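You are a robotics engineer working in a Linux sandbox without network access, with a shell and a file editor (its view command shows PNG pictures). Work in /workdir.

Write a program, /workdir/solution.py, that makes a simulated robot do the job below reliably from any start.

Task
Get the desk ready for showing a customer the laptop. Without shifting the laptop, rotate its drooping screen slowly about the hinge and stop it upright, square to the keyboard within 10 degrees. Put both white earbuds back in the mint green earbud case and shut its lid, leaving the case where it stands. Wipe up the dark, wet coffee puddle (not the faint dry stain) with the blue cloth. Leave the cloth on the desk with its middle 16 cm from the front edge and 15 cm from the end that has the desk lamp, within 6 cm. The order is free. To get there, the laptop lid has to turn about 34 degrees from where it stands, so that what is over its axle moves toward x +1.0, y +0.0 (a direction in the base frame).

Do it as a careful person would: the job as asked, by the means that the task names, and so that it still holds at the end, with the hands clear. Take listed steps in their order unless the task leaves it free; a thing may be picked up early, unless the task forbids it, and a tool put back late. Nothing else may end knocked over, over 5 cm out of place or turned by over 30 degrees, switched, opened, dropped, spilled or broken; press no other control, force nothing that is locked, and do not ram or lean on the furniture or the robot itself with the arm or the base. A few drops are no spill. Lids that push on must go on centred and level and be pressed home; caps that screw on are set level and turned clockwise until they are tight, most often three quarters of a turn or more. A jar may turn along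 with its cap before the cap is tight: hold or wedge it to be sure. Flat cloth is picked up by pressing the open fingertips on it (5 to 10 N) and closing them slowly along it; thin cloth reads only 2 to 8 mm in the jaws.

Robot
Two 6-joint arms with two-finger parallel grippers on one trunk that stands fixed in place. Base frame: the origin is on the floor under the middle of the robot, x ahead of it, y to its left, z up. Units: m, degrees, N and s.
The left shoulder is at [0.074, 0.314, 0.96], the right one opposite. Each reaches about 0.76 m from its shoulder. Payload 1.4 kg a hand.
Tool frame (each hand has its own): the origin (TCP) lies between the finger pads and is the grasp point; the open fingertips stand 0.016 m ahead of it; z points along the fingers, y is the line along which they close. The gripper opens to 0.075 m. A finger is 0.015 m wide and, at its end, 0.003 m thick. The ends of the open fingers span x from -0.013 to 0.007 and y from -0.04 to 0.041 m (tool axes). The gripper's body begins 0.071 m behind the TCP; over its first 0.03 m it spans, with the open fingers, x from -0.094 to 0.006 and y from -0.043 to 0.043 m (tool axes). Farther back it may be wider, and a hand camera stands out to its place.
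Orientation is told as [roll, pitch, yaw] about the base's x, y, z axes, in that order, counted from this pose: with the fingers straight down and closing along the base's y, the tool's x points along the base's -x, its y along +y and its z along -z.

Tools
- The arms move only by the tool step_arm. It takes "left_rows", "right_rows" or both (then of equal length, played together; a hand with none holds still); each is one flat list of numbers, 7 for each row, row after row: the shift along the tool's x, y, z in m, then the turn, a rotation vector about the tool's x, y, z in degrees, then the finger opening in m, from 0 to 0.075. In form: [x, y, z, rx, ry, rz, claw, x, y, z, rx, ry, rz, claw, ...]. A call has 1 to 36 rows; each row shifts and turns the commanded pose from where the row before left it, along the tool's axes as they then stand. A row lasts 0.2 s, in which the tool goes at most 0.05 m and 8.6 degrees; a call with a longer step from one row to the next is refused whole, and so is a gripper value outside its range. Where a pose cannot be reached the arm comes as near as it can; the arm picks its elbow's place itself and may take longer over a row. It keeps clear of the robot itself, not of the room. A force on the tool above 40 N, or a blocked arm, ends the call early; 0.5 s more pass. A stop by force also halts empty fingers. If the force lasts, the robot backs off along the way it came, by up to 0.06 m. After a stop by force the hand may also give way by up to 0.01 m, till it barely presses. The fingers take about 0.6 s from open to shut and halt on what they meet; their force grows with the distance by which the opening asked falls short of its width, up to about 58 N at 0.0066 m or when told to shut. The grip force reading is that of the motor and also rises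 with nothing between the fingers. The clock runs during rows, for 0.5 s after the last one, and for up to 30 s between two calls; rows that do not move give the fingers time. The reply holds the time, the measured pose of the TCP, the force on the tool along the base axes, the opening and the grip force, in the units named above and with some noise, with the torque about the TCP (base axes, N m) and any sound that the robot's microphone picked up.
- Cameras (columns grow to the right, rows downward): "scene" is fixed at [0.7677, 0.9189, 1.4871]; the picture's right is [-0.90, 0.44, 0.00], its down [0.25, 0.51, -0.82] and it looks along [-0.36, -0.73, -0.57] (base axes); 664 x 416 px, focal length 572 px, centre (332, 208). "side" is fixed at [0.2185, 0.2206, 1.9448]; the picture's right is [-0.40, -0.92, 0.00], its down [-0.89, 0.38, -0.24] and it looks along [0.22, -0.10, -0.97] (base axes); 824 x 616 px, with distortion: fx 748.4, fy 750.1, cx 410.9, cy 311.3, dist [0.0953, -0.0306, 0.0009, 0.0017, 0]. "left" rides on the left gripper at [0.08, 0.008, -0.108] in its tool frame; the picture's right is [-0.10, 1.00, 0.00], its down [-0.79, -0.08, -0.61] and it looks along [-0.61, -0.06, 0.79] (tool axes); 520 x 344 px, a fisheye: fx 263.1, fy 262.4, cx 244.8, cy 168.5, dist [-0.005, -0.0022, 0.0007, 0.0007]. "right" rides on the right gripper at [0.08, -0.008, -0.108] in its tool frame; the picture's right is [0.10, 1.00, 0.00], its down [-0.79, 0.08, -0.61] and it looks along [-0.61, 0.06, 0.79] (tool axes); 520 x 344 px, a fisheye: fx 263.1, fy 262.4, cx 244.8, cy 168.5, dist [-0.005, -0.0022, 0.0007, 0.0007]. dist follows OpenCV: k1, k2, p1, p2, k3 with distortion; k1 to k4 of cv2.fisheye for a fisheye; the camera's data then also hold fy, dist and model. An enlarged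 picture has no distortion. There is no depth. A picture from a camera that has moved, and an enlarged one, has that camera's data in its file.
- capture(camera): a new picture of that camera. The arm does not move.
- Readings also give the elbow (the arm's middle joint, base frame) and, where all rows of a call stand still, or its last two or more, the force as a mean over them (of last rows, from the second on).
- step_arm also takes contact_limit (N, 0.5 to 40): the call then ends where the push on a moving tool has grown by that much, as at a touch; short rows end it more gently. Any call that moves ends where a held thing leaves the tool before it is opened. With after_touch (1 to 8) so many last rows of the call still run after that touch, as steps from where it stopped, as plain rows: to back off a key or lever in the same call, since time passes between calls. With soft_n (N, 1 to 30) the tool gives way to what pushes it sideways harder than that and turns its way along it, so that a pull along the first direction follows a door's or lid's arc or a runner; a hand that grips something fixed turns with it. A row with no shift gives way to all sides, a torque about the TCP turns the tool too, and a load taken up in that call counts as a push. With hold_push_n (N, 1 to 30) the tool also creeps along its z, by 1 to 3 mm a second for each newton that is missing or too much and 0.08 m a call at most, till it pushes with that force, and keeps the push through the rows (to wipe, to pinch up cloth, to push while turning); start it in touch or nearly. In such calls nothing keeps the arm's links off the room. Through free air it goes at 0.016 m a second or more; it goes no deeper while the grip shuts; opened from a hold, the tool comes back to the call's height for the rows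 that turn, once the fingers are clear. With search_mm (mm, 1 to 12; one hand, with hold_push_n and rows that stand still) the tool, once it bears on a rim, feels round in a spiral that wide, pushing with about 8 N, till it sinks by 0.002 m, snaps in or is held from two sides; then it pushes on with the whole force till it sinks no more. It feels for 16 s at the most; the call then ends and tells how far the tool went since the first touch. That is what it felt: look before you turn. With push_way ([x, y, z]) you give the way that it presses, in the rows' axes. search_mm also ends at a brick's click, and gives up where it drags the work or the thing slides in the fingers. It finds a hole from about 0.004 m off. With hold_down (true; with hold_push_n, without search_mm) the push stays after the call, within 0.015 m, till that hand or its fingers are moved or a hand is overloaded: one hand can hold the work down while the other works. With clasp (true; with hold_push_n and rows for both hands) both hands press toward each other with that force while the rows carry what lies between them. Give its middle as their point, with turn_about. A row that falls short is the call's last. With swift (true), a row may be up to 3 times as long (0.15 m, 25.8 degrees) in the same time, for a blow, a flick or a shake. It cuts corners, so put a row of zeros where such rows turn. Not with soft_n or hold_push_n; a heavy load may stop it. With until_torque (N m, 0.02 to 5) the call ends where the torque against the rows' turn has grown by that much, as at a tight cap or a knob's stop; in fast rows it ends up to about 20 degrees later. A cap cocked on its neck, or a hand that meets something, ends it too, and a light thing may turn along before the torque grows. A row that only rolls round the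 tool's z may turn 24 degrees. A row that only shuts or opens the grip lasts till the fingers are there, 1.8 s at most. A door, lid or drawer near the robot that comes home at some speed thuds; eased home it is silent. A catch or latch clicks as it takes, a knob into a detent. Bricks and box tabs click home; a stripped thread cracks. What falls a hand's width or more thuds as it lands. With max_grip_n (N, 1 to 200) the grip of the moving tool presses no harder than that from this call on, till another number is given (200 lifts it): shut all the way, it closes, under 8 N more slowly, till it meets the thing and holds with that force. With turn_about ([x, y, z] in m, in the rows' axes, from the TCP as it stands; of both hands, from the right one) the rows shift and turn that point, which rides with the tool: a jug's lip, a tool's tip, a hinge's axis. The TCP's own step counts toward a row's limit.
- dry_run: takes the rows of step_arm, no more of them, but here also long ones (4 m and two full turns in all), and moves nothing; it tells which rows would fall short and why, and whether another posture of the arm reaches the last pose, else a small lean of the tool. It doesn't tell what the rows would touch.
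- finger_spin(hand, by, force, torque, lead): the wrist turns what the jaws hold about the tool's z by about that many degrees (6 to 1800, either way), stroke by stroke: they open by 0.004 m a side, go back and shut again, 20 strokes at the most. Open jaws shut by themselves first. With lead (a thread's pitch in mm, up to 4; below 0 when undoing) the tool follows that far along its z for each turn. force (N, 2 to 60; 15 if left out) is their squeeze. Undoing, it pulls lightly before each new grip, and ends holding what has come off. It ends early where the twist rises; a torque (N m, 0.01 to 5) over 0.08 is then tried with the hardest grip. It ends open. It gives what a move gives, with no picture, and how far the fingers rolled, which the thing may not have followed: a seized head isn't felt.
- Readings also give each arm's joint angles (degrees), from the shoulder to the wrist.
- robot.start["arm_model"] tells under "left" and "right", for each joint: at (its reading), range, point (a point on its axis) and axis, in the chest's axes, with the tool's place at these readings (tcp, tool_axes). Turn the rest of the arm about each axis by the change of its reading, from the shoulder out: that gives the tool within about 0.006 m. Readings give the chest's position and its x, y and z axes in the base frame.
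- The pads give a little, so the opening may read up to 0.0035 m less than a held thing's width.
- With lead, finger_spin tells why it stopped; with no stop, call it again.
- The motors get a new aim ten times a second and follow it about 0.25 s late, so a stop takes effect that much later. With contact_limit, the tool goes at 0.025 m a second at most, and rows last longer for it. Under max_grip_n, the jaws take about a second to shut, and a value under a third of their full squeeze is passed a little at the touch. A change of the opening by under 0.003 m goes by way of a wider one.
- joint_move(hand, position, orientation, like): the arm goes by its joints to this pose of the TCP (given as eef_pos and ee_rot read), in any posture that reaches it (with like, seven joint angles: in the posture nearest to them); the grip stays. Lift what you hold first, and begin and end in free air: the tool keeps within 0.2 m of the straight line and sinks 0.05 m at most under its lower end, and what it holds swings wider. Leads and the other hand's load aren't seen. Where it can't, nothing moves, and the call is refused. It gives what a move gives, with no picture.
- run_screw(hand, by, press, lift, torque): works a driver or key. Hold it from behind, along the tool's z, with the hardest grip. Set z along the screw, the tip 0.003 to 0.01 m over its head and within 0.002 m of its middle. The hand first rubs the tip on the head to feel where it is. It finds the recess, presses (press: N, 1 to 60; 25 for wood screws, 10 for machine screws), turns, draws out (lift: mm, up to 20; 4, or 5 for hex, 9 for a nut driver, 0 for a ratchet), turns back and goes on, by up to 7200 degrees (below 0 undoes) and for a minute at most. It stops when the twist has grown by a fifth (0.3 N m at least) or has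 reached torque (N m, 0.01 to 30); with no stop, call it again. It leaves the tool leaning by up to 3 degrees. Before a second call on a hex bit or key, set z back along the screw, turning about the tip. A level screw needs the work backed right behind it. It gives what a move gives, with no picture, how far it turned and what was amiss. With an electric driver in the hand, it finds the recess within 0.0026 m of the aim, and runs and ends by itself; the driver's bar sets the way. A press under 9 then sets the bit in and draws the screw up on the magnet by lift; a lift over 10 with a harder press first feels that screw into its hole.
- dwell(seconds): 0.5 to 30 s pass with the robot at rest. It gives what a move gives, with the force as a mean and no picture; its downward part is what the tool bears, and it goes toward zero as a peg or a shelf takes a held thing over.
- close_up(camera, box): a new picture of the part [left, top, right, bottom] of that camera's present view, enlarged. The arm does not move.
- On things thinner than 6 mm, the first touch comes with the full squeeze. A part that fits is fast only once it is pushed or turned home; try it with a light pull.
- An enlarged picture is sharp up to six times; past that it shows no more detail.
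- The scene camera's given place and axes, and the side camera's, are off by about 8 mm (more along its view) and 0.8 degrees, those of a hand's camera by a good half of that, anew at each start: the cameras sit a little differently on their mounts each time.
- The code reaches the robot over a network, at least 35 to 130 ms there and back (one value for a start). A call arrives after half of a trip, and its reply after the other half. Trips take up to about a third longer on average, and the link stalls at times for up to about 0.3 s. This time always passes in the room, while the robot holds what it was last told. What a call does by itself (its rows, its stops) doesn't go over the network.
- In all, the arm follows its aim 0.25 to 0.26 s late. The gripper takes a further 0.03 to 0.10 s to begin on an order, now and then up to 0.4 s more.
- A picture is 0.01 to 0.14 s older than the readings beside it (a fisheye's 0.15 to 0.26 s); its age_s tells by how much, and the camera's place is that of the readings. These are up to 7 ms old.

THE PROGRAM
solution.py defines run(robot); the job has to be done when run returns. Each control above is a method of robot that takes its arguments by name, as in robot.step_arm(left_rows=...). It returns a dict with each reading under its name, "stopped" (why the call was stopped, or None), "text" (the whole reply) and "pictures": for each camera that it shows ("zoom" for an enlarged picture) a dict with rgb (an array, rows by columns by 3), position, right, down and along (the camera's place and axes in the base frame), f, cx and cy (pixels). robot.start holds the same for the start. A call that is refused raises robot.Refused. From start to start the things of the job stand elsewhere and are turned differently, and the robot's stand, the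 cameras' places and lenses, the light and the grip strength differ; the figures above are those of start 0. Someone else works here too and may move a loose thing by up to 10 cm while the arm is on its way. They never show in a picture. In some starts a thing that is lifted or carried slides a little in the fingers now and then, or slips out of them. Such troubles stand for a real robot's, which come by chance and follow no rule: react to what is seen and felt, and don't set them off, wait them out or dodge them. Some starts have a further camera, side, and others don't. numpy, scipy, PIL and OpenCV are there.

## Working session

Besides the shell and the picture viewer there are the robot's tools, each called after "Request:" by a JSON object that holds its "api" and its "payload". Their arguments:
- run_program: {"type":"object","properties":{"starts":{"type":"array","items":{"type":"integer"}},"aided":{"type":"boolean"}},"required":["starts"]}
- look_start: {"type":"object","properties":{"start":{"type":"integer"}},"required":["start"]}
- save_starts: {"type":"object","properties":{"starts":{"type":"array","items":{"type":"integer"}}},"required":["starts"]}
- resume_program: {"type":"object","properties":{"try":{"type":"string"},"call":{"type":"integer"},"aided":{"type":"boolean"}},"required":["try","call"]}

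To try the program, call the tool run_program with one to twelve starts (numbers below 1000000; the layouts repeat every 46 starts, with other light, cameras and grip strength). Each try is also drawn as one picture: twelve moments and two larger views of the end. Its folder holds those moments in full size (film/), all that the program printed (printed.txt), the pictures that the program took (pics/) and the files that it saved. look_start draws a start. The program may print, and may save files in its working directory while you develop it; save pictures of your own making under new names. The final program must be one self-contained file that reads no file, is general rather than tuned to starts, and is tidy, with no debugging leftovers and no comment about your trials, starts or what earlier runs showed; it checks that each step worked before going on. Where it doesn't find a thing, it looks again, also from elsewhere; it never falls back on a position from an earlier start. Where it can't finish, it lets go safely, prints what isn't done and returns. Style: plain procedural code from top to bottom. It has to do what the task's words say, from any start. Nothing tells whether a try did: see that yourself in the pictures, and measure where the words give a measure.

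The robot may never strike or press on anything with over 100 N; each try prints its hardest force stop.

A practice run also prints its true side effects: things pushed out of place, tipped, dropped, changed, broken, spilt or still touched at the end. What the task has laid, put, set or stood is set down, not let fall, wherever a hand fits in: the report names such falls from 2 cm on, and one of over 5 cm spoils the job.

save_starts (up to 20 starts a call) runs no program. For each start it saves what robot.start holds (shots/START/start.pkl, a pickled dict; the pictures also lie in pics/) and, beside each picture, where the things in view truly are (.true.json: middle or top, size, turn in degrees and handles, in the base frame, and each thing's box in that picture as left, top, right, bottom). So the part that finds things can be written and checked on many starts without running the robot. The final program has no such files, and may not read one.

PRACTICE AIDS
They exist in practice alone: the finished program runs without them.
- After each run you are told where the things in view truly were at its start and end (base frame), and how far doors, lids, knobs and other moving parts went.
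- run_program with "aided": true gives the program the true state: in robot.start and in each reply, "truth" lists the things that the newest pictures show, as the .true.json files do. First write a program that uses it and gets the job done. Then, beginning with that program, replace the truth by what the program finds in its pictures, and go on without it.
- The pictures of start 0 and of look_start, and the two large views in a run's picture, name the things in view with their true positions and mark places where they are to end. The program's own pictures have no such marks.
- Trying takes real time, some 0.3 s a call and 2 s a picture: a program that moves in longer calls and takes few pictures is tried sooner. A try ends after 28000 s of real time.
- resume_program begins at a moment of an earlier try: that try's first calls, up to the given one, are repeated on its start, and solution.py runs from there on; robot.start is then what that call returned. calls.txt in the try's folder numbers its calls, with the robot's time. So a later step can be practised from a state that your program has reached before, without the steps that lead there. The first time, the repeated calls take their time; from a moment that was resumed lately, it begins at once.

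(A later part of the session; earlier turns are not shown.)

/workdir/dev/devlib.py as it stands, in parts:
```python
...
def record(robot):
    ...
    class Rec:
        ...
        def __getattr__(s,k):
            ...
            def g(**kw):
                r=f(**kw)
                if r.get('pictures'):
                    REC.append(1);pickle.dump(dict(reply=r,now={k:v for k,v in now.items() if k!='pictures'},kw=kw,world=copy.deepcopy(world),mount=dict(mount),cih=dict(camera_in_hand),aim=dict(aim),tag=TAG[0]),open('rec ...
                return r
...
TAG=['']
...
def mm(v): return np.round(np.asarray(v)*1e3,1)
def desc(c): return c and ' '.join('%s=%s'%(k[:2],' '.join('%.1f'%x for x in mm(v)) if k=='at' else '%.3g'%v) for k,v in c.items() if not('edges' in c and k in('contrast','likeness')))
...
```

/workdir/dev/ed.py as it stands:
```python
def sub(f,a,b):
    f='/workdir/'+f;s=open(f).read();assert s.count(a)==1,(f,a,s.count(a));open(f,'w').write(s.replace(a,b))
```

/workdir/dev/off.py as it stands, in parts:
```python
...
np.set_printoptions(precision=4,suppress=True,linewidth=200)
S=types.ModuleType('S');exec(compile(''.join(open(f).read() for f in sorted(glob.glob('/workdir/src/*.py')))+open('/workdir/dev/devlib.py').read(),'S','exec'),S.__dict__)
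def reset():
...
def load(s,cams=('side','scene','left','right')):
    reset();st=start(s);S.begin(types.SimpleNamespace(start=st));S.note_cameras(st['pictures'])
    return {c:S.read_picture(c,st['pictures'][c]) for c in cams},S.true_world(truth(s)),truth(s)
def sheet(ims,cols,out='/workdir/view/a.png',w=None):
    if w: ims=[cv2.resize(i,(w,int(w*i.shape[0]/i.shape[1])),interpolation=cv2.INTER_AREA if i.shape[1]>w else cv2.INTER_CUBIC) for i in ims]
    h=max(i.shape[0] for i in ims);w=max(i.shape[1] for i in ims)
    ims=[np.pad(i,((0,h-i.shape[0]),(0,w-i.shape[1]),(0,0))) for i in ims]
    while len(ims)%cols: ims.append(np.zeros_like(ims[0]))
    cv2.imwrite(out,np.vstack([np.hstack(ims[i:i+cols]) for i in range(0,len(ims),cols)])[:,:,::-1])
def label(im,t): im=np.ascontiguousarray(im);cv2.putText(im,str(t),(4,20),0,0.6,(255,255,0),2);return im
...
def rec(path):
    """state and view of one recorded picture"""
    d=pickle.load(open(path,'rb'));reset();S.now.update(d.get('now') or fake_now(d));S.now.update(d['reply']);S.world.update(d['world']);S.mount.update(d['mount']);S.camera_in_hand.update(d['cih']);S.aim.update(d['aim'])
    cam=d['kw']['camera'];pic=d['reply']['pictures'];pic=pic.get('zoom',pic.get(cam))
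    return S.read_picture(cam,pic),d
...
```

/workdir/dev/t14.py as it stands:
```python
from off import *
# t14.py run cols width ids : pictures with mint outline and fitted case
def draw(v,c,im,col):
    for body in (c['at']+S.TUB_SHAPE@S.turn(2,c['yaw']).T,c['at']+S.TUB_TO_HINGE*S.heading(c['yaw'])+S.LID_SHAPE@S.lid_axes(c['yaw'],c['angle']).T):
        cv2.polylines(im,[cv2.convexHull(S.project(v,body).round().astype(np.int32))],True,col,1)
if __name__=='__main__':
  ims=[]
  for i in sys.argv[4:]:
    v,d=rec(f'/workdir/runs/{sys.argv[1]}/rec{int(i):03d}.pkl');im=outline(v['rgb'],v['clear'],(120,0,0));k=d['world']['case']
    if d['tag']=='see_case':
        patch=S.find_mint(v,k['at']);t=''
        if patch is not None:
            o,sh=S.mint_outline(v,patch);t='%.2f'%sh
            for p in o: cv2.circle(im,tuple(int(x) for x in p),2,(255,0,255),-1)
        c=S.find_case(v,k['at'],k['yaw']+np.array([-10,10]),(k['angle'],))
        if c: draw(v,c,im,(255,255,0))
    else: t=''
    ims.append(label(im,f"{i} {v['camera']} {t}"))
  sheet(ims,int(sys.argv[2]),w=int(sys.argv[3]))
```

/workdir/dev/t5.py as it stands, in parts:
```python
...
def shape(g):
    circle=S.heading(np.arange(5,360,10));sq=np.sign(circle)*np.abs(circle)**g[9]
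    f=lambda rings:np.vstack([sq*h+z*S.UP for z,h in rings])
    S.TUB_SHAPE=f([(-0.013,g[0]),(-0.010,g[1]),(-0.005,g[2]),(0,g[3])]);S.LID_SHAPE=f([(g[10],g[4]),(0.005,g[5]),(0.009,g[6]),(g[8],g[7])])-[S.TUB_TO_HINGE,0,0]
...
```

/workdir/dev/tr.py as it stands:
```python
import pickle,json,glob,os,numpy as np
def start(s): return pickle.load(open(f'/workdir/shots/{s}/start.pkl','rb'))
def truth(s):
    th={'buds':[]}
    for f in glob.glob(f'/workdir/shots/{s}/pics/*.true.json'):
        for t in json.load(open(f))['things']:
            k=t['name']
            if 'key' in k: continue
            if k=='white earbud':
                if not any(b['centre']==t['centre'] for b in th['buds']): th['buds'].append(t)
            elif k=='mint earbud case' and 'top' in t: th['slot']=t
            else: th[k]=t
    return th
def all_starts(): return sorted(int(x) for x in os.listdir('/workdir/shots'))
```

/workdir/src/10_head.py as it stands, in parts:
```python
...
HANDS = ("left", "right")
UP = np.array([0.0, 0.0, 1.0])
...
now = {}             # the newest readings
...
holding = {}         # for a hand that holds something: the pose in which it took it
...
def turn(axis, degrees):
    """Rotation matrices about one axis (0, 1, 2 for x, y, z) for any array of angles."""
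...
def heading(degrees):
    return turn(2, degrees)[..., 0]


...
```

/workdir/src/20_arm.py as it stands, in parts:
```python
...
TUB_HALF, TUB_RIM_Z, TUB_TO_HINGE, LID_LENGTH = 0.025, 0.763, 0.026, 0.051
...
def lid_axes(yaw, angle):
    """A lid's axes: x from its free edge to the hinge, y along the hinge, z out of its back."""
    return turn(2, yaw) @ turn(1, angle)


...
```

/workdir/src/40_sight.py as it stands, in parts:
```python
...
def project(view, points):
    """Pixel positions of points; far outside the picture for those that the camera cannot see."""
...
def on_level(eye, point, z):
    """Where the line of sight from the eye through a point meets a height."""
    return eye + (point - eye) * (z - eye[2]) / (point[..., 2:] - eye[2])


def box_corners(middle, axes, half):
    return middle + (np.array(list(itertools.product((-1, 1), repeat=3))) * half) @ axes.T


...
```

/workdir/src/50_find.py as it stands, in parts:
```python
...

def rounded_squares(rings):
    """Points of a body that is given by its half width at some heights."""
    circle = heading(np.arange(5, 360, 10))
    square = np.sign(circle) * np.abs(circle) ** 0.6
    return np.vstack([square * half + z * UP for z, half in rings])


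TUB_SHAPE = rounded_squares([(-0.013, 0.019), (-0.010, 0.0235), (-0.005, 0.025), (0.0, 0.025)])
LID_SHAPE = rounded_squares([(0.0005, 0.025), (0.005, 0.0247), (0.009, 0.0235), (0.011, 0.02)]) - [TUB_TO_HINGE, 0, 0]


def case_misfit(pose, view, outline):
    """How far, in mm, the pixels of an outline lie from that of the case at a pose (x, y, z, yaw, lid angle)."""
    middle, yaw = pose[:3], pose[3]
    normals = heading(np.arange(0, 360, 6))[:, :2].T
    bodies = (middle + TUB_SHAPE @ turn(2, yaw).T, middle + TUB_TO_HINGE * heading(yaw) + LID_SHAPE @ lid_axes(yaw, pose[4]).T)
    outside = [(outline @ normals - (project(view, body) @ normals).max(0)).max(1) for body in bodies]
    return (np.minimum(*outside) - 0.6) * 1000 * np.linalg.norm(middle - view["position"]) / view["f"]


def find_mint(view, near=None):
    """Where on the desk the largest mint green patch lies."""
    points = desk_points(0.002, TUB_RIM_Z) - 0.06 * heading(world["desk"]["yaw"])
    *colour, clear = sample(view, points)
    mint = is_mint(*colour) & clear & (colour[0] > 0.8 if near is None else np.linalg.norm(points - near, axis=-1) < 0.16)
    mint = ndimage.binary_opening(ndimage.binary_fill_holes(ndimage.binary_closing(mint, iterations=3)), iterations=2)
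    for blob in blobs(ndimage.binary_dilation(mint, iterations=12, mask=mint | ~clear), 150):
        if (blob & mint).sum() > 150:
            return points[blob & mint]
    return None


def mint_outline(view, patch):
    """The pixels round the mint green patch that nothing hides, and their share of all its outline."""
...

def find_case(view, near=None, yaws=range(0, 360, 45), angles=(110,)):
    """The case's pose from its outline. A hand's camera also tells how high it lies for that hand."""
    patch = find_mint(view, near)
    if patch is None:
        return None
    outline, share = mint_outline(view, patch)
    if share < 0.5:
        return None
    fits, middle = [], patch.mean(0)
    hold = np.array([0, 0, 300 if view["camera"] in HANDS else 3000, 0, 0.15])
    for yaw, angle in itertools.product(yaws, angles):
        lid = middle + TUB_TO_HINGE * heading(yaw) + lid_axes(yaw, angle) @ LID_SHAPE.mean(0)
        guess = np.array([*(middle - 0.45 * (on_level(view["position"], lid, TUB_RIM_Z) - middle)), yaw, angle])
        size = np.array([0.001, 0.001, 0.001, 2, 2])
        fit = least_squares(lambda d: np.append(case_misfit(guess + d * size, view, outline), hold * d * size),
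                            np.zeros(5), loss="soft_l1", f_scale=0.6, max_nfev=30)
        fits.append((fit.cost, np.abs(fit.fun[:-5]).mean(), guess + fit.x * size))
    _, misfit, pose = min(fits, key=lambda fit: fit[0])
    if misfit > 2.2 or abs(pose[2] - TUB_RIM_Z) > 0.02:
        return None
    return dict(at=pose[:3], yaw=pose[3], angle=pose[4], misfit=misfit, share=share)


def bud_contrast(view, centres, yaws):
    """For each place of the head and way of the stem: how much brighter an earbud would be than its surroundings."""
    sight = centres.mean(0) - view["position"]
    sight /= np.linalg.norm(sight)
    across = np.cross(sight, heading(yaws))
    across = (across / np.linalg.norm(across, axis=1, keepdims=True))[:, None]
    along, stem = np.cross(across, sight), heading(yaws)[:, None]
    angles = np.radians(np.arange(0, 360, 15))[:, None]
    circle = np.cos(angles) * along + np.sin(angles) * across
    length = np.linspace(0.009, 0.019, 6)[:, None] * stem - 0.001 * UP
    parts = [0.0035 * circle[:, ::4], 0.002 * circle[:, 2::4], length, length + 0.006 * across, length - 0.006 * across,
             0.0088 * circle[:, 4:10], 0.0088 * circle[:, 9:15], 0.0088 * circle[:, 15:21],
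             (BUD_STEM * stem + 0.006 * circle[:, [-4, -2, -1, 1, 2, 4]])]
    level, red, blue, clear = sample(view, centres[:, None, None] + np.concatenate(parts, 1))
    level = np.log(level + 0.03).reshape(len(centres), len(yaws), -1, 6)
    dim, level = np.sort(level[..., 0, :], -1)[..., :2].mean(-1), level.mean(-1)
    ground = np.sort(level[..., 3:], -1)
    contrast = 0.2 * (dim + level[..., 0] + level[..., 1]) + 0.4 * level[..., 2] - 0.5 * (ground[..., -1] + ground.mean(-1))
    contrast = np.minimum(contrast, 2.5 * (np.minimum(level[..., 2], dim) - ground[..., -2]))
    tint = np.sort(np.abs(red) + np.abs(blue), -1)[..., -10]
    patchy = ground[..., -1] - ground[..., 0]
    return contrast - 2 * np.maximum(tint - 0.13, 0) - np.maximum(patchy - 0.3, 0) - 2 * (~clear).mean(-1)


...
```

View /workdir/view/a.png

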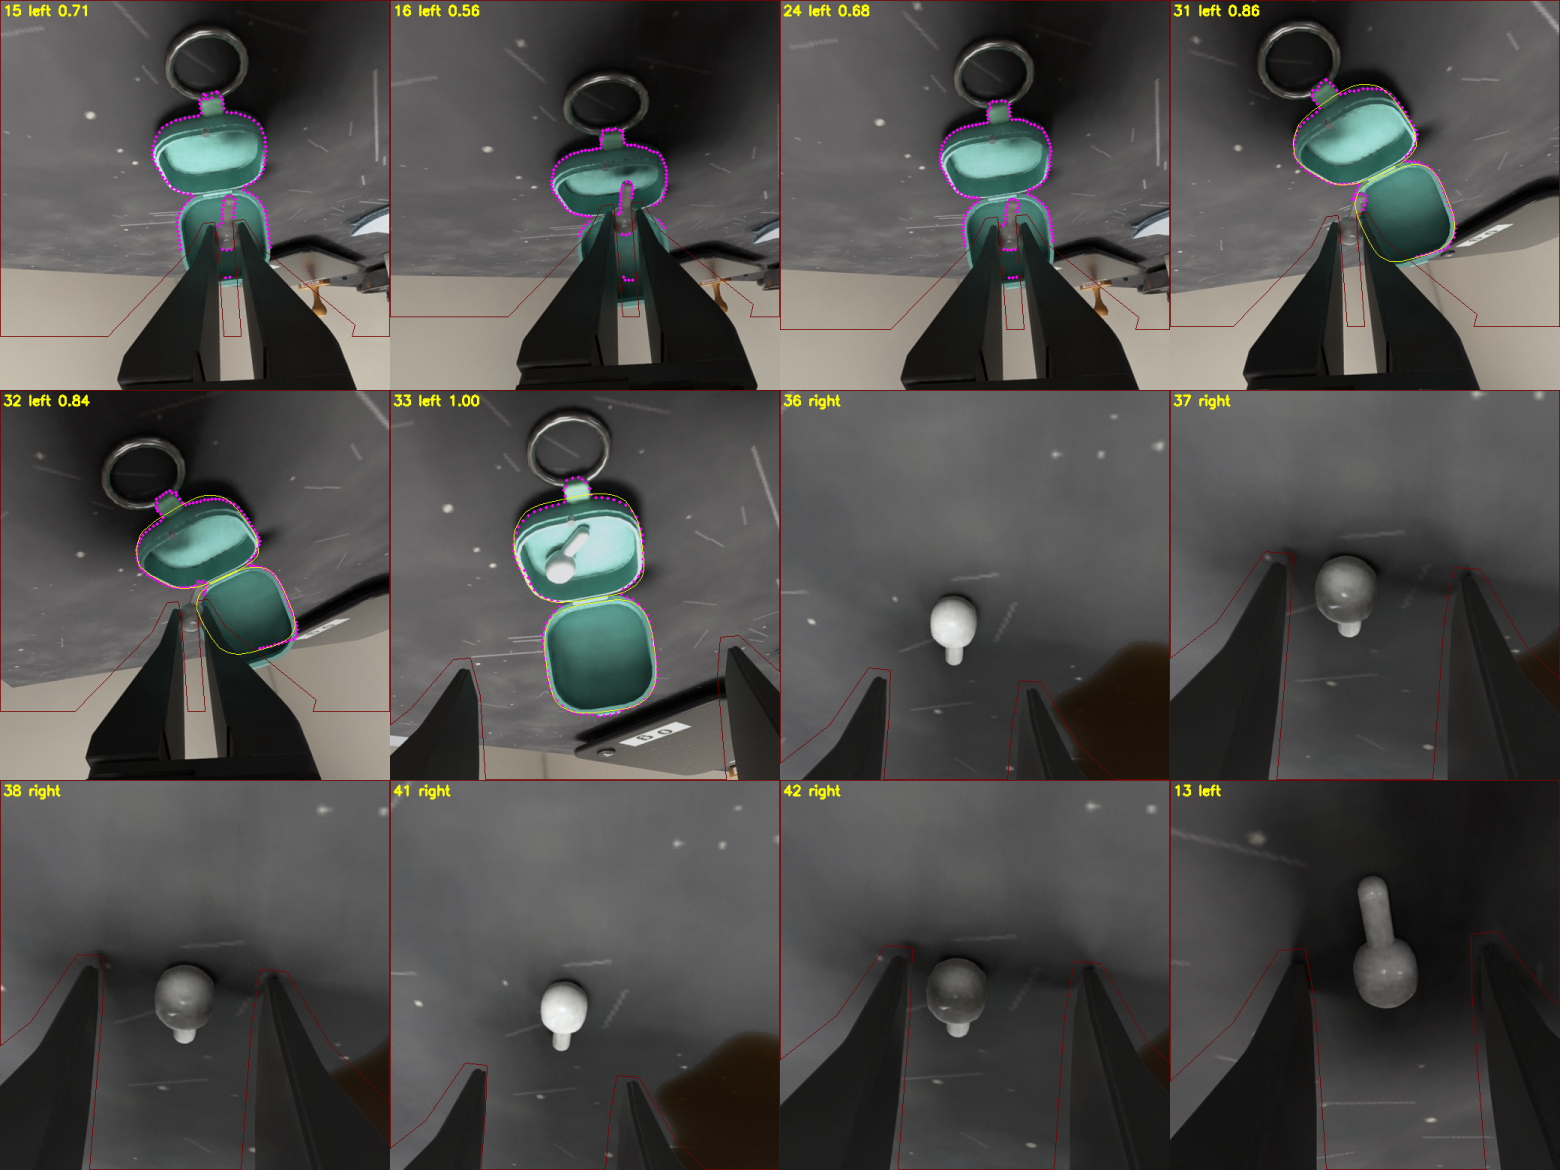

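```bash
cd /workdir/dev; python3 - <<'E'
from off import *
ims=[]
for r,i in (('021_start8',16),('021_start8',25),('021_start8',26),('021_start8',27),('021_start8',28),('021_start3',33),('021_start8',15),('021_start8',24)):
    v,d=rec(f'/workdir/runs/{r}/rec{i:03d}.pkl');im=v['rgb'];h,w=im.shape[:2];m=min(h,w);k=int(m*.36)
    ims.append(label(cv2.resize(im[h//2-k:h//2+k,w//2-k:w//2+k],(390,390)),f'{r[4:]} {i}'))
sheet(ims,4)
E
```

```text
(no output)
```

View /workdir/view/a.png

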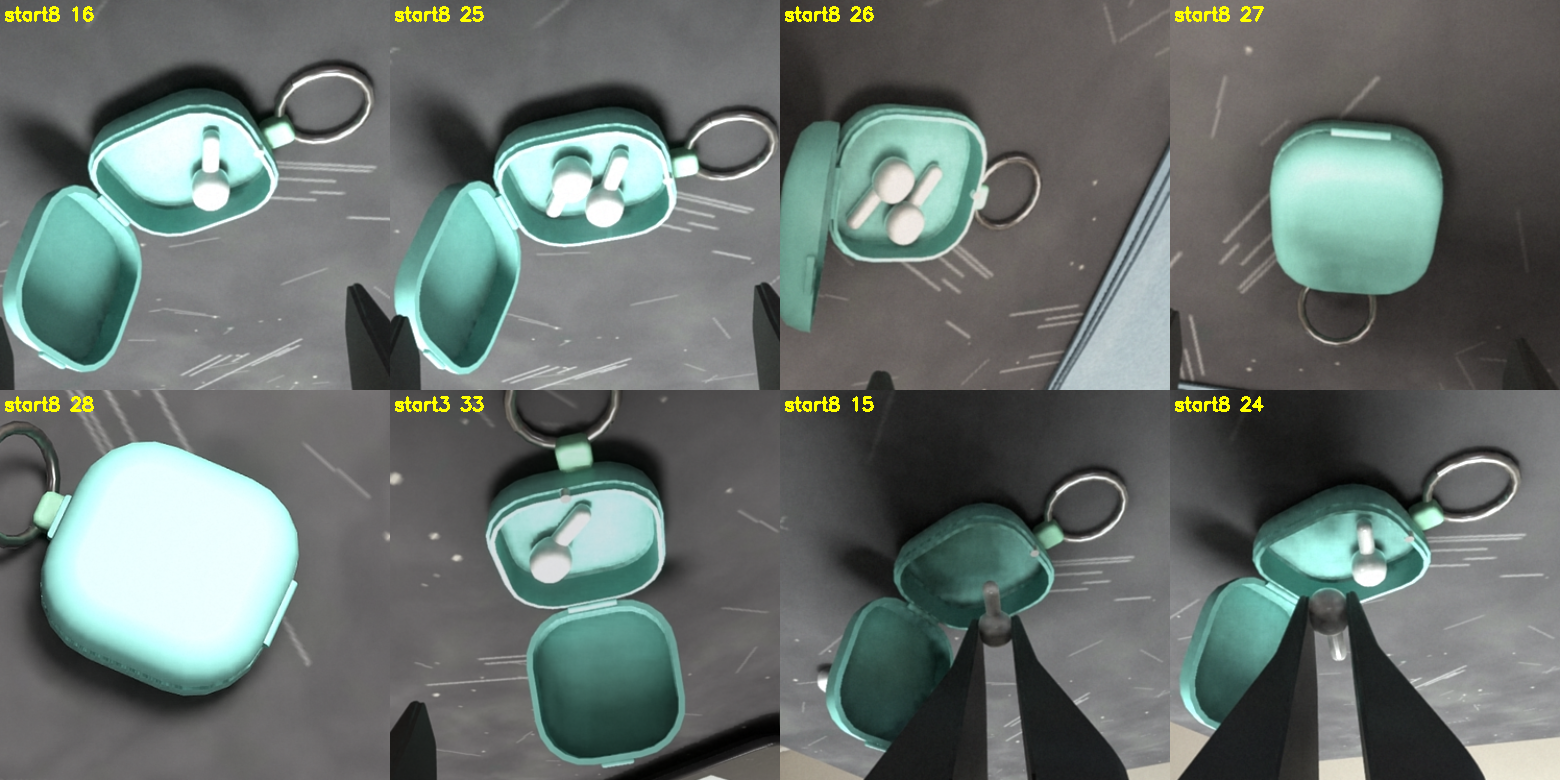

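```bash
cd /workdir/dev; python3 - <<'E'
import sys;sys.path.insert(0,'.')
from ed import sub
sub('dev/devlib.py',"aim=dict(aim),tag=TAG[0])","aim=dict(aim),tag=TAG[0],holding=dict(holding))")
sub('dev/off.py',"    cam=d['kw']['camera'];pic","    S.holding.clear();S.holding.update(d.get('holding') or {h:1 for h in S.HANDS if 0.003<S.now[h+'_gripper_width']<0.015})\n    cam=d['kw']['camera'];pic")
E
cat > t15.py <<'E'
from off import *
from scipy.optimize import least_squares
from scipy.sparse import lil_matrix
print({k:v for k,v in truth(9).get('mint earbud case',{}).items() if k!='box'})
items=[]
for f in sorted(glob.glob('/workdir/runs/021*/rec*.pkl')+glob.glob('/workdir/runs/017*/rec*.pkl')):
    d=pickle.load(open(f,'rb'))
    if 'box' not in d['kw'] or not(d['tag']=='see_case' or (d['kw']['camera']=='side' and 'start8' in f)): continue
    v,d=rec(f);k=d['world']['case'];p=S.find_mint(v,k['at'])
    if p is None: continue
    o,sh=S.mint_outline(v,p);ang=0 if '021_start8' in f and f[-7:-4] in('027','028') else 110.5
    c=S.find_case(v,k['at'],k['yaw']+np.array([-10,10]),(ang,)) or k
    items.append((f[14:],{a:b for a,b in v.items() if a not in('rgb','layers','clear')},o,np.r_[c['at'],c['yaw']],ang))
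pickle.dump(items,open('/tmp/items.pkl','wb'))
names='ax ay ex zb ib z1 i1 ztop hinge hz l0 l1 li1 l2 li2 lugx lugy lugz0 lugz1'.split()
x0=np.array([25,25,.6,-13,6,-10,1.5,0,26,0,0.5,6.5,.7,11,5,32,4,-10,-4.])
def bodies(q):
    q=dict(zip(names,q));c=S.heading(np.arange(5,360,10));sq=np.sign(c)*np.abs(c)**q['ex']
    rs=lambda rings:np.vstack([sq*[q['ax']-i,q['ay']-i,0]+z*S.UP for z,i in rings])/1000
    tub=rs([(q['zb'],q['ib']),(q['z1'],q['i1']),(-5,0),(q['ztop'],0)])
    lid=rs([(q['l0'],0),(q['l1'],q['li1']),((q['l1']+2*q['l2'])/3,(q['li2']+2*q['li1'])/3),(q['l2'],q['li2'])])-[q['hinge']/1000,0,0]
    lug=np.array([(x,y,z) for x in(-q['lugx'],-20) for y in(-q['lugy'],q['lugy']) for z in(q['lugz0'],q['lugz1'])])/1000
    return tub,lid,lug,np.array([q['hinge'],0,q['hz']])/1000
N=S.heading(np.arange(0,360,6))[:,:2].T
def res(B,it,d):
    _,v,o,g,ang=it;m=g[:3]+d[:3]/1000;R=S.turn(0,d[4])@S.turn(1,d[5])@S.turn(2,g[3]+d[3])
    bs=(B[0],B[3]+B[1]@S.turn(1,ang).T,B[2])
    out=np.min([(o@N-(S.project(v,m+b@R.T)@N).max(0)).max(1) for b in bs],0)
    r=(out+0.3)*1000*np.linalg.norm(m-v['position'])/v['f']
    hand=v['camera'] in S.HANDS
    return np.r_[r,(m[2]-.763)*(30 if hand else 3000),d[4:]*(0.15 if hand else 5)]
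n=len(x0);sig=np.array([2,2,.1,.3,2,2,1,.7,.3,.3,1,2,1,1.5,2,3,2,3,3])
def F(x):
    B=bodies(x[:n]);return np.concatenate([res(B,it,x[n+6*i:n+6*i+6]) for i,it in enumerate(items)]+[(x[:n]-x0)/sig*1.0])
L=[len(it[2])+3 for it in items];A=lil_matrix((sum(L)+n,n+6*len(items)));A[:,:n]=1;a=0
for i,l in enumerate(L): A[a:a+l,n+6*i:n+6*i+6]=1;a+=l
fit=least_squares(F,np.r_[x0,np.zeros(6*len(items))],jac_sparsity=A,loss='soft_l1',f_scale=0.4,diff_step=None,x_scale='jac',max_nfev=150)
print(dict(zip(names,fit.x[:n].round(2).tolist())));B=bodies(fit.x[:n])
for i,it in enumerate(items):
    d=fit.x[n+6*i:n+6*i+6];print(it[0],it[1]['camera'],S.mm(it[3][:3]+d[:3]/1000),d[3:].round(1),np.abs(res(B,it,d)[:-3]).mean().round(2))
E
time python3 t15.py
```

```text
{'name': 'mint earbud case', 'centre': [0.439, -0.119, 0.757], 'size': [0.05, 0.06, 0.013], 'yaw': -172.0, 'tilt': 0, 'foot_top_z': [0.75, 0.763]}
{'ax': 26.15, 'ay': 24.95, 'ex': 0.66, 'zb': -13.01, 'ib': 5.65, 'z1': -8.5, 'i1': 0.88, 'ztop': -1.99, 'hinge': 24.43, 'hz': 0.54, 'l0': 1.63, 'l1': 5.32, 'li1': 0.39, 'l2': 11.62, 'li2': 5.05, 'lugx': 33.63, 'lugy': 1.86, 'lugz0': -8.4, 'lugz1': -2.76}
017_start8/rec011.pkl left [504.7 -36.4 771.4] [ 1.  -3.8 -1.3] 0.56
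017_start8/rec016.pkl left [505.  -33.2 774.7] [ 0.8 -2.  -1. ] 0.24
017_start8/rec021.pkl left [504.7 -34.9 773.9] [ 0.9 -2.7 -1.3] 0.32
017_start8/rec026.pkl left [504.4 -34.3 773.5] [ 1.1 -2.7 -0.9] 0.3
017_start8/rec031.pkl left [505.1 -34.3 773.9] [ 0.6 -2.6 -1. ] 0.3
017_start8/rec034.pkl left [503.9 -32.9 770.4] [ 0.5 -1.8 -1. ] 0.24
017_start8/rec040.pkl left [504.5 -33.4 773.5] [ 1.  -2.1 -0.9] 0.28
017_start8/rec046.pkl left [503.2 -35.2 772.2] [ 0.5 -1.9 -2.3] 0.31
017_start8/rec047.pkl left [501.9 -34.6 771.3] [ 0.7 -2.1 -2. ] 0.75
017_start8/rec049.pkl left [504.1 -35.  773.8] [ 1.  -2.7 -1.4] 0.33
017_start8/rec053.pkl right [499.7 -31.  768.5] [ 0.3 -0.7  1.8] 0.23
017_start8/rec059.pkl right [501.4 -30.3 767.1] [ 0.2 -0.4  1.5] 0.22
021_start3/rec015.pkl left [ 497.1 -141.5  755.7] [-3.2 -0.8  4.2] 0.75
021_start3/rec016.pkl left [ 440.2 -119.5  782.8] [14.1 17.7 32.6] 1.3
021_start3/rec024.pkl left [ 497.6 -141.7  756. ] [ 0.5 -0.2  4.6] 0.72
021_start3/rec031.pkl left [ 497.4 -141.4  757.7] [-5.9 -0.   5.2] 1.01
021_start3/rec032.pkl left [ 500.2 -140.3  758.1] [-2.   0.7  6.5] 1.42
021_start3/rec033.pkl left [ 492.3 -139.5  757.9] [-3.  -0.8  4.6] 0.53
021_start8/rec014.pkl left [501.4 -35.1 772.6] [ 1.7 -3.4 -0.8] 0.28
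021_start8/rec015.pkl left [502.6 -36.2 773.5] [ 1.2 -3.2 -1.1] 0.27
021_start8/rec016.pkl left [504.7 -30.8 774.9] [ 0.6 -2.  -1. ] 0.24
021_start8/rec023.pkl left [503.6 -31.7 772. ] [-0.5 -2.1 -0.8] 0.26
021_start8/rec024.pkl left [503.7 -31.6 772.5] [-1.5 -1.1 -1. ] 0.28
021_start8/rec025.pkl left [505.4 -31.5 775.7] [ 1.2 -2.3 -1.6] 0.25
021_start8/rec026.pkl right [502.5 -29.4 763.8] [0.1 1.2 1.4] 0.33
021_start8/rec027.pkl right [499.6 -30.6 766.9] [ 0.3 -3.2 10. ] 0.16
021_start8/rec028.pkl side [509.7 -30.2 763. ] [-0.6 -0.   0. ] 0.37
real	0m15.631s
user	0m15.676s
sys	0m0.172s
```

```bash
cd /workdir/dev; sed -e "s/q\['hinge'\],0,q\['hz'\]/26,0,0/" -e "s/loss='soft_l1',f_scale=0.4/loss='cauchy',f_scale=0.5/" -e "s/(q\['ztop'\],0)\])/(q['ztop'],0),(0,1.5)])/" t15.py > t16.py; python3 t16.py | sed -n '2p;15,20p'
```

```text
{'ax': 26.31, 'ay': 25.46, 'ex': 0.64, 'zb': -12.98, 'ib': 6.18, 'z1': -8.72, 'i1': 1.4, 'ztop': -0.77, 'hinge': 26.0, 'hz': 0.0, 'l0': -0.17, 'l1': 4.3, 'li1': 0.42, 'l2': 10.72, 'li2': 5.73, 'lugx': 33.73, 'lugy': 1.76, 'lugz0': -8.19, 'lugz1': -2.3}
021_start3/rec015.pkl left [ 499.  -144.   752.7] [-1.7  0.7  4.1] 0.77
021_start3/rec016.pkl left [ 453.7 -129.1  749.5] [ 5.  -2.   4.8] 2.14
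021_start3/rec024.pkl left [ 496.5 -139.9  757.3] [0.2 3.  5.6] 1.01
021_start3/rec031.pkl left [ 498.5 -144.2  754.7] [-4.7  0.2  4.4] 1.02
021_start3/rec032.pkl left [ 501.1 -142.7  756. ] [-0.2  1.3  5. ] 1.44
021_start3/rec033.pkl left [ 494.1 -142.   754.6] [-2.   0.3  4.5] 0.59
```

```bash
cd /workdir/dev; python3 - <<'E'
import re
from ed import sub
s=open('/workdir/src/50_find.py').read()
a=s.index('def rounded_squares');b=s.index('def find_mint')
s=s[:a]+'''def rounded_squares(rings):
    """Points of a half of the case, which is given by how far its wall draws in at some heights."""
    circle = heading(np.arange(5, 360, 10))
    square = np.sign(circle) * np.abs(circle) ** 0.65
    return np.vstack([square * [TUB_TO_HINGE - inset, TUB_HALF - inset, 0] + z * UP for z, inset in rings])


TUB_SHAPE = rounded_squares([(-0.013, 0.006), (-0.0087, 0.0012), (-0.005, 0), (-0.001, 0)])
LID_SHAPE = rounded_squares([(0.0003, 0), (0.0045, 0.0004), (0.0087, 0.0021), (0.0108, 0.0055)]) - [TUB_TO_HINGE, 0, 0]
LUG_SHAPE = box_corners(np.array([-0.027, 0, -0.0057]), np.eye(3), np.array([0.0066, 0.0033, 0.0027]))


def case_misfit(pose, view, outline):
    """How far, in mm, the pixels of an outline lie from that of the case. The pose holds its x, y, z and yaw,
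    the lid's angle, and the errors of the camera's pitch and roll."""
    middle, axes = pose[:3], turn(0, pose[5]) @ turn(1, pose[6]) @ turn(2, pose[3])
    normals = heading(np.arange(0, 360, 6))[:, :2].T
    bodies = (TUB_SHAPE, LUG_SHAPE, LID_SHAPE @ turn(1, pose[4]).T + [TUB_TO_HINGE, 0, 0])
    outside = [(outline @ normals - (project(view, middle + body @ axes.T) @ normals).max(0)).max(1) for body in bodies]
    return (np.min(outside, 0) + 0.3) * 1000 * np.linalg.norm(middle - view["position"]) / view["f"]


'''+s[b:]
a=s.index('def find_case');b=s.index('def bud_contrast')
s=s[:a]+'''def find_case(view, near=None, yaws=range(0, 360, 45), angles=(110,)):
    """The case's pose from its outline. A hand's camera also tells how high it lies for that hand."""
    patch = find_mint(view, near)
    if patch is None:
        return None
    outline, share = mint_outline(view, patch)
    if share < 0.45:
        return None
    size, middle = np.array([0.001, 0.001, 0.001, 2, 2, 2, 2]), patch.mean(0)
    hold = np.array([0, 0, 150, 0, 0.3, 0.7, 0.7] if view["camera"] in HANDS else [0, 0, 3000, 0, 0.15, 5, 5])

    def fit_from(pose, angle, loss):
        usual = np.array([0, 0, TUB_RIM_Z, 0, angle, 0, 0])
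        misfit = lambda d: np.append(case_misfit(pose + d * size, view, outline), hold * (pose + d * size - usual))
        fit = least_squares(misfit, np.zeros(7), max_nfev=30,
                            loss=lambda z: np.where(np.arange(len(z)) < len(outline), loss(z / 0.4) * [[0.4], [1], [2.5]], [z, 1 + 0 * z, 0 * z]))
        return fit.cost, np.median(np.abs(fit.fun[:-7])), pose + fit.x * size, angle

    fits = []
    for yaw, angle in itertools.product(yaws, angles):
        lid = middle + TUB_TO_HINGE * heading(yaw) + lid_axes(yaw, angle) @ LID_SHAPE.mean(0)
        guess = middle - 0.45 * (on_level(view["position"], lid, TUB_RIM_Z) - middle)
        fits.append(fit_from(np.array([*guess, yaw, angle, 0, 0]), angle, SOFT))
    _, misfit, pose, _ = fit_from(*min(fits, key=lambda fit: fit[0])[2:], CAUCHY)
    if misfit > 1.3 or abs(pose[2] - TUB_RIM_Z) > 0.02:
        return None
    return dict(at=pose[:3], yaw=pose[3], angle=pose[4], misfit=misfit, share=share)


SOFT = lambda z: np.array([2 * (np.sqrt(1 + z) - 1), (1 + z) ** -0.5, -0.5 * (1 + z) ** -1.5])
CAUCHY = lambda z: np.array([np.log1p(z), 1 / (1 + z), -1 / (1 + z) ** 2])


'''+s[b:]
# simpler: robustify the outline's residuals directly
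a=s.index('    def fit_from');b=s.index('    fits = []\n    for yaw, angle in itertools.product(yaws, angles)')
s=s[:a]+'''    def fit_from(pose, angle, lenient):
        def errors(d):
            off = case_misfit(pose + d * size, view, outline)
            return np.append(off / (1 + (off / 0.8) ** 2) ** lenient, hold * (pose + d * size - [0, 0, TUB_RIM_Z, 0, angle, 0, 0]))
        fit = least_squares(errors, np.zeros(7), max_nfev=30)
        return fit.cost, pose + fit.x * size, angle

'''+s[b:]
s=s.replace('angle, SOFT))','angle, 0.25))').replace('''    _, misfit, pose, _ = fit_from(*min(fits, key=lambda fit: fit[0])[2:], CAUCHY)
''','''    pose = fit_from(*min(fits, key=lambda fit: fit[0])[1:], 0.47)[1]
    misfit = np.median(np.abs(case_misfit(pose, view, outline)))
''')
s=re.sub(r'SOFT = .*\nCAUCHY = .*\n\n\n','',s)
open('/workdir/src/50_find.py','w').write(s)
sub('dev/t14.py',"if c: draw(v,c,im,(255,255,0))","print(i,S.desc(c))\n        if c: draw(v,c,im,(255,255,0))")
E
python3 t14.py 021_start3 3 520 15 16 24 31 32 33
```

```text
15 at=497.5 -142.5 754.7 ya=-39.7 an=112 mi=0.455 sh=0.718
16 at=435.1 -110.3 769.4 ya=-6.53 an=107 mi=0.811 sh=0.651
24 None
31 at=497.8 -142.5 756.1 ya=-39.1 an=114 mi=0.419 sh=0.711
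32 at=500.0 -140.2 758.8 ya=-40 an=128 mi=0.243 sh=0.727
33 at=491.1 -138.8 760.2 ya=-41.1 an=137 mi=0.575 sh=0.999
```

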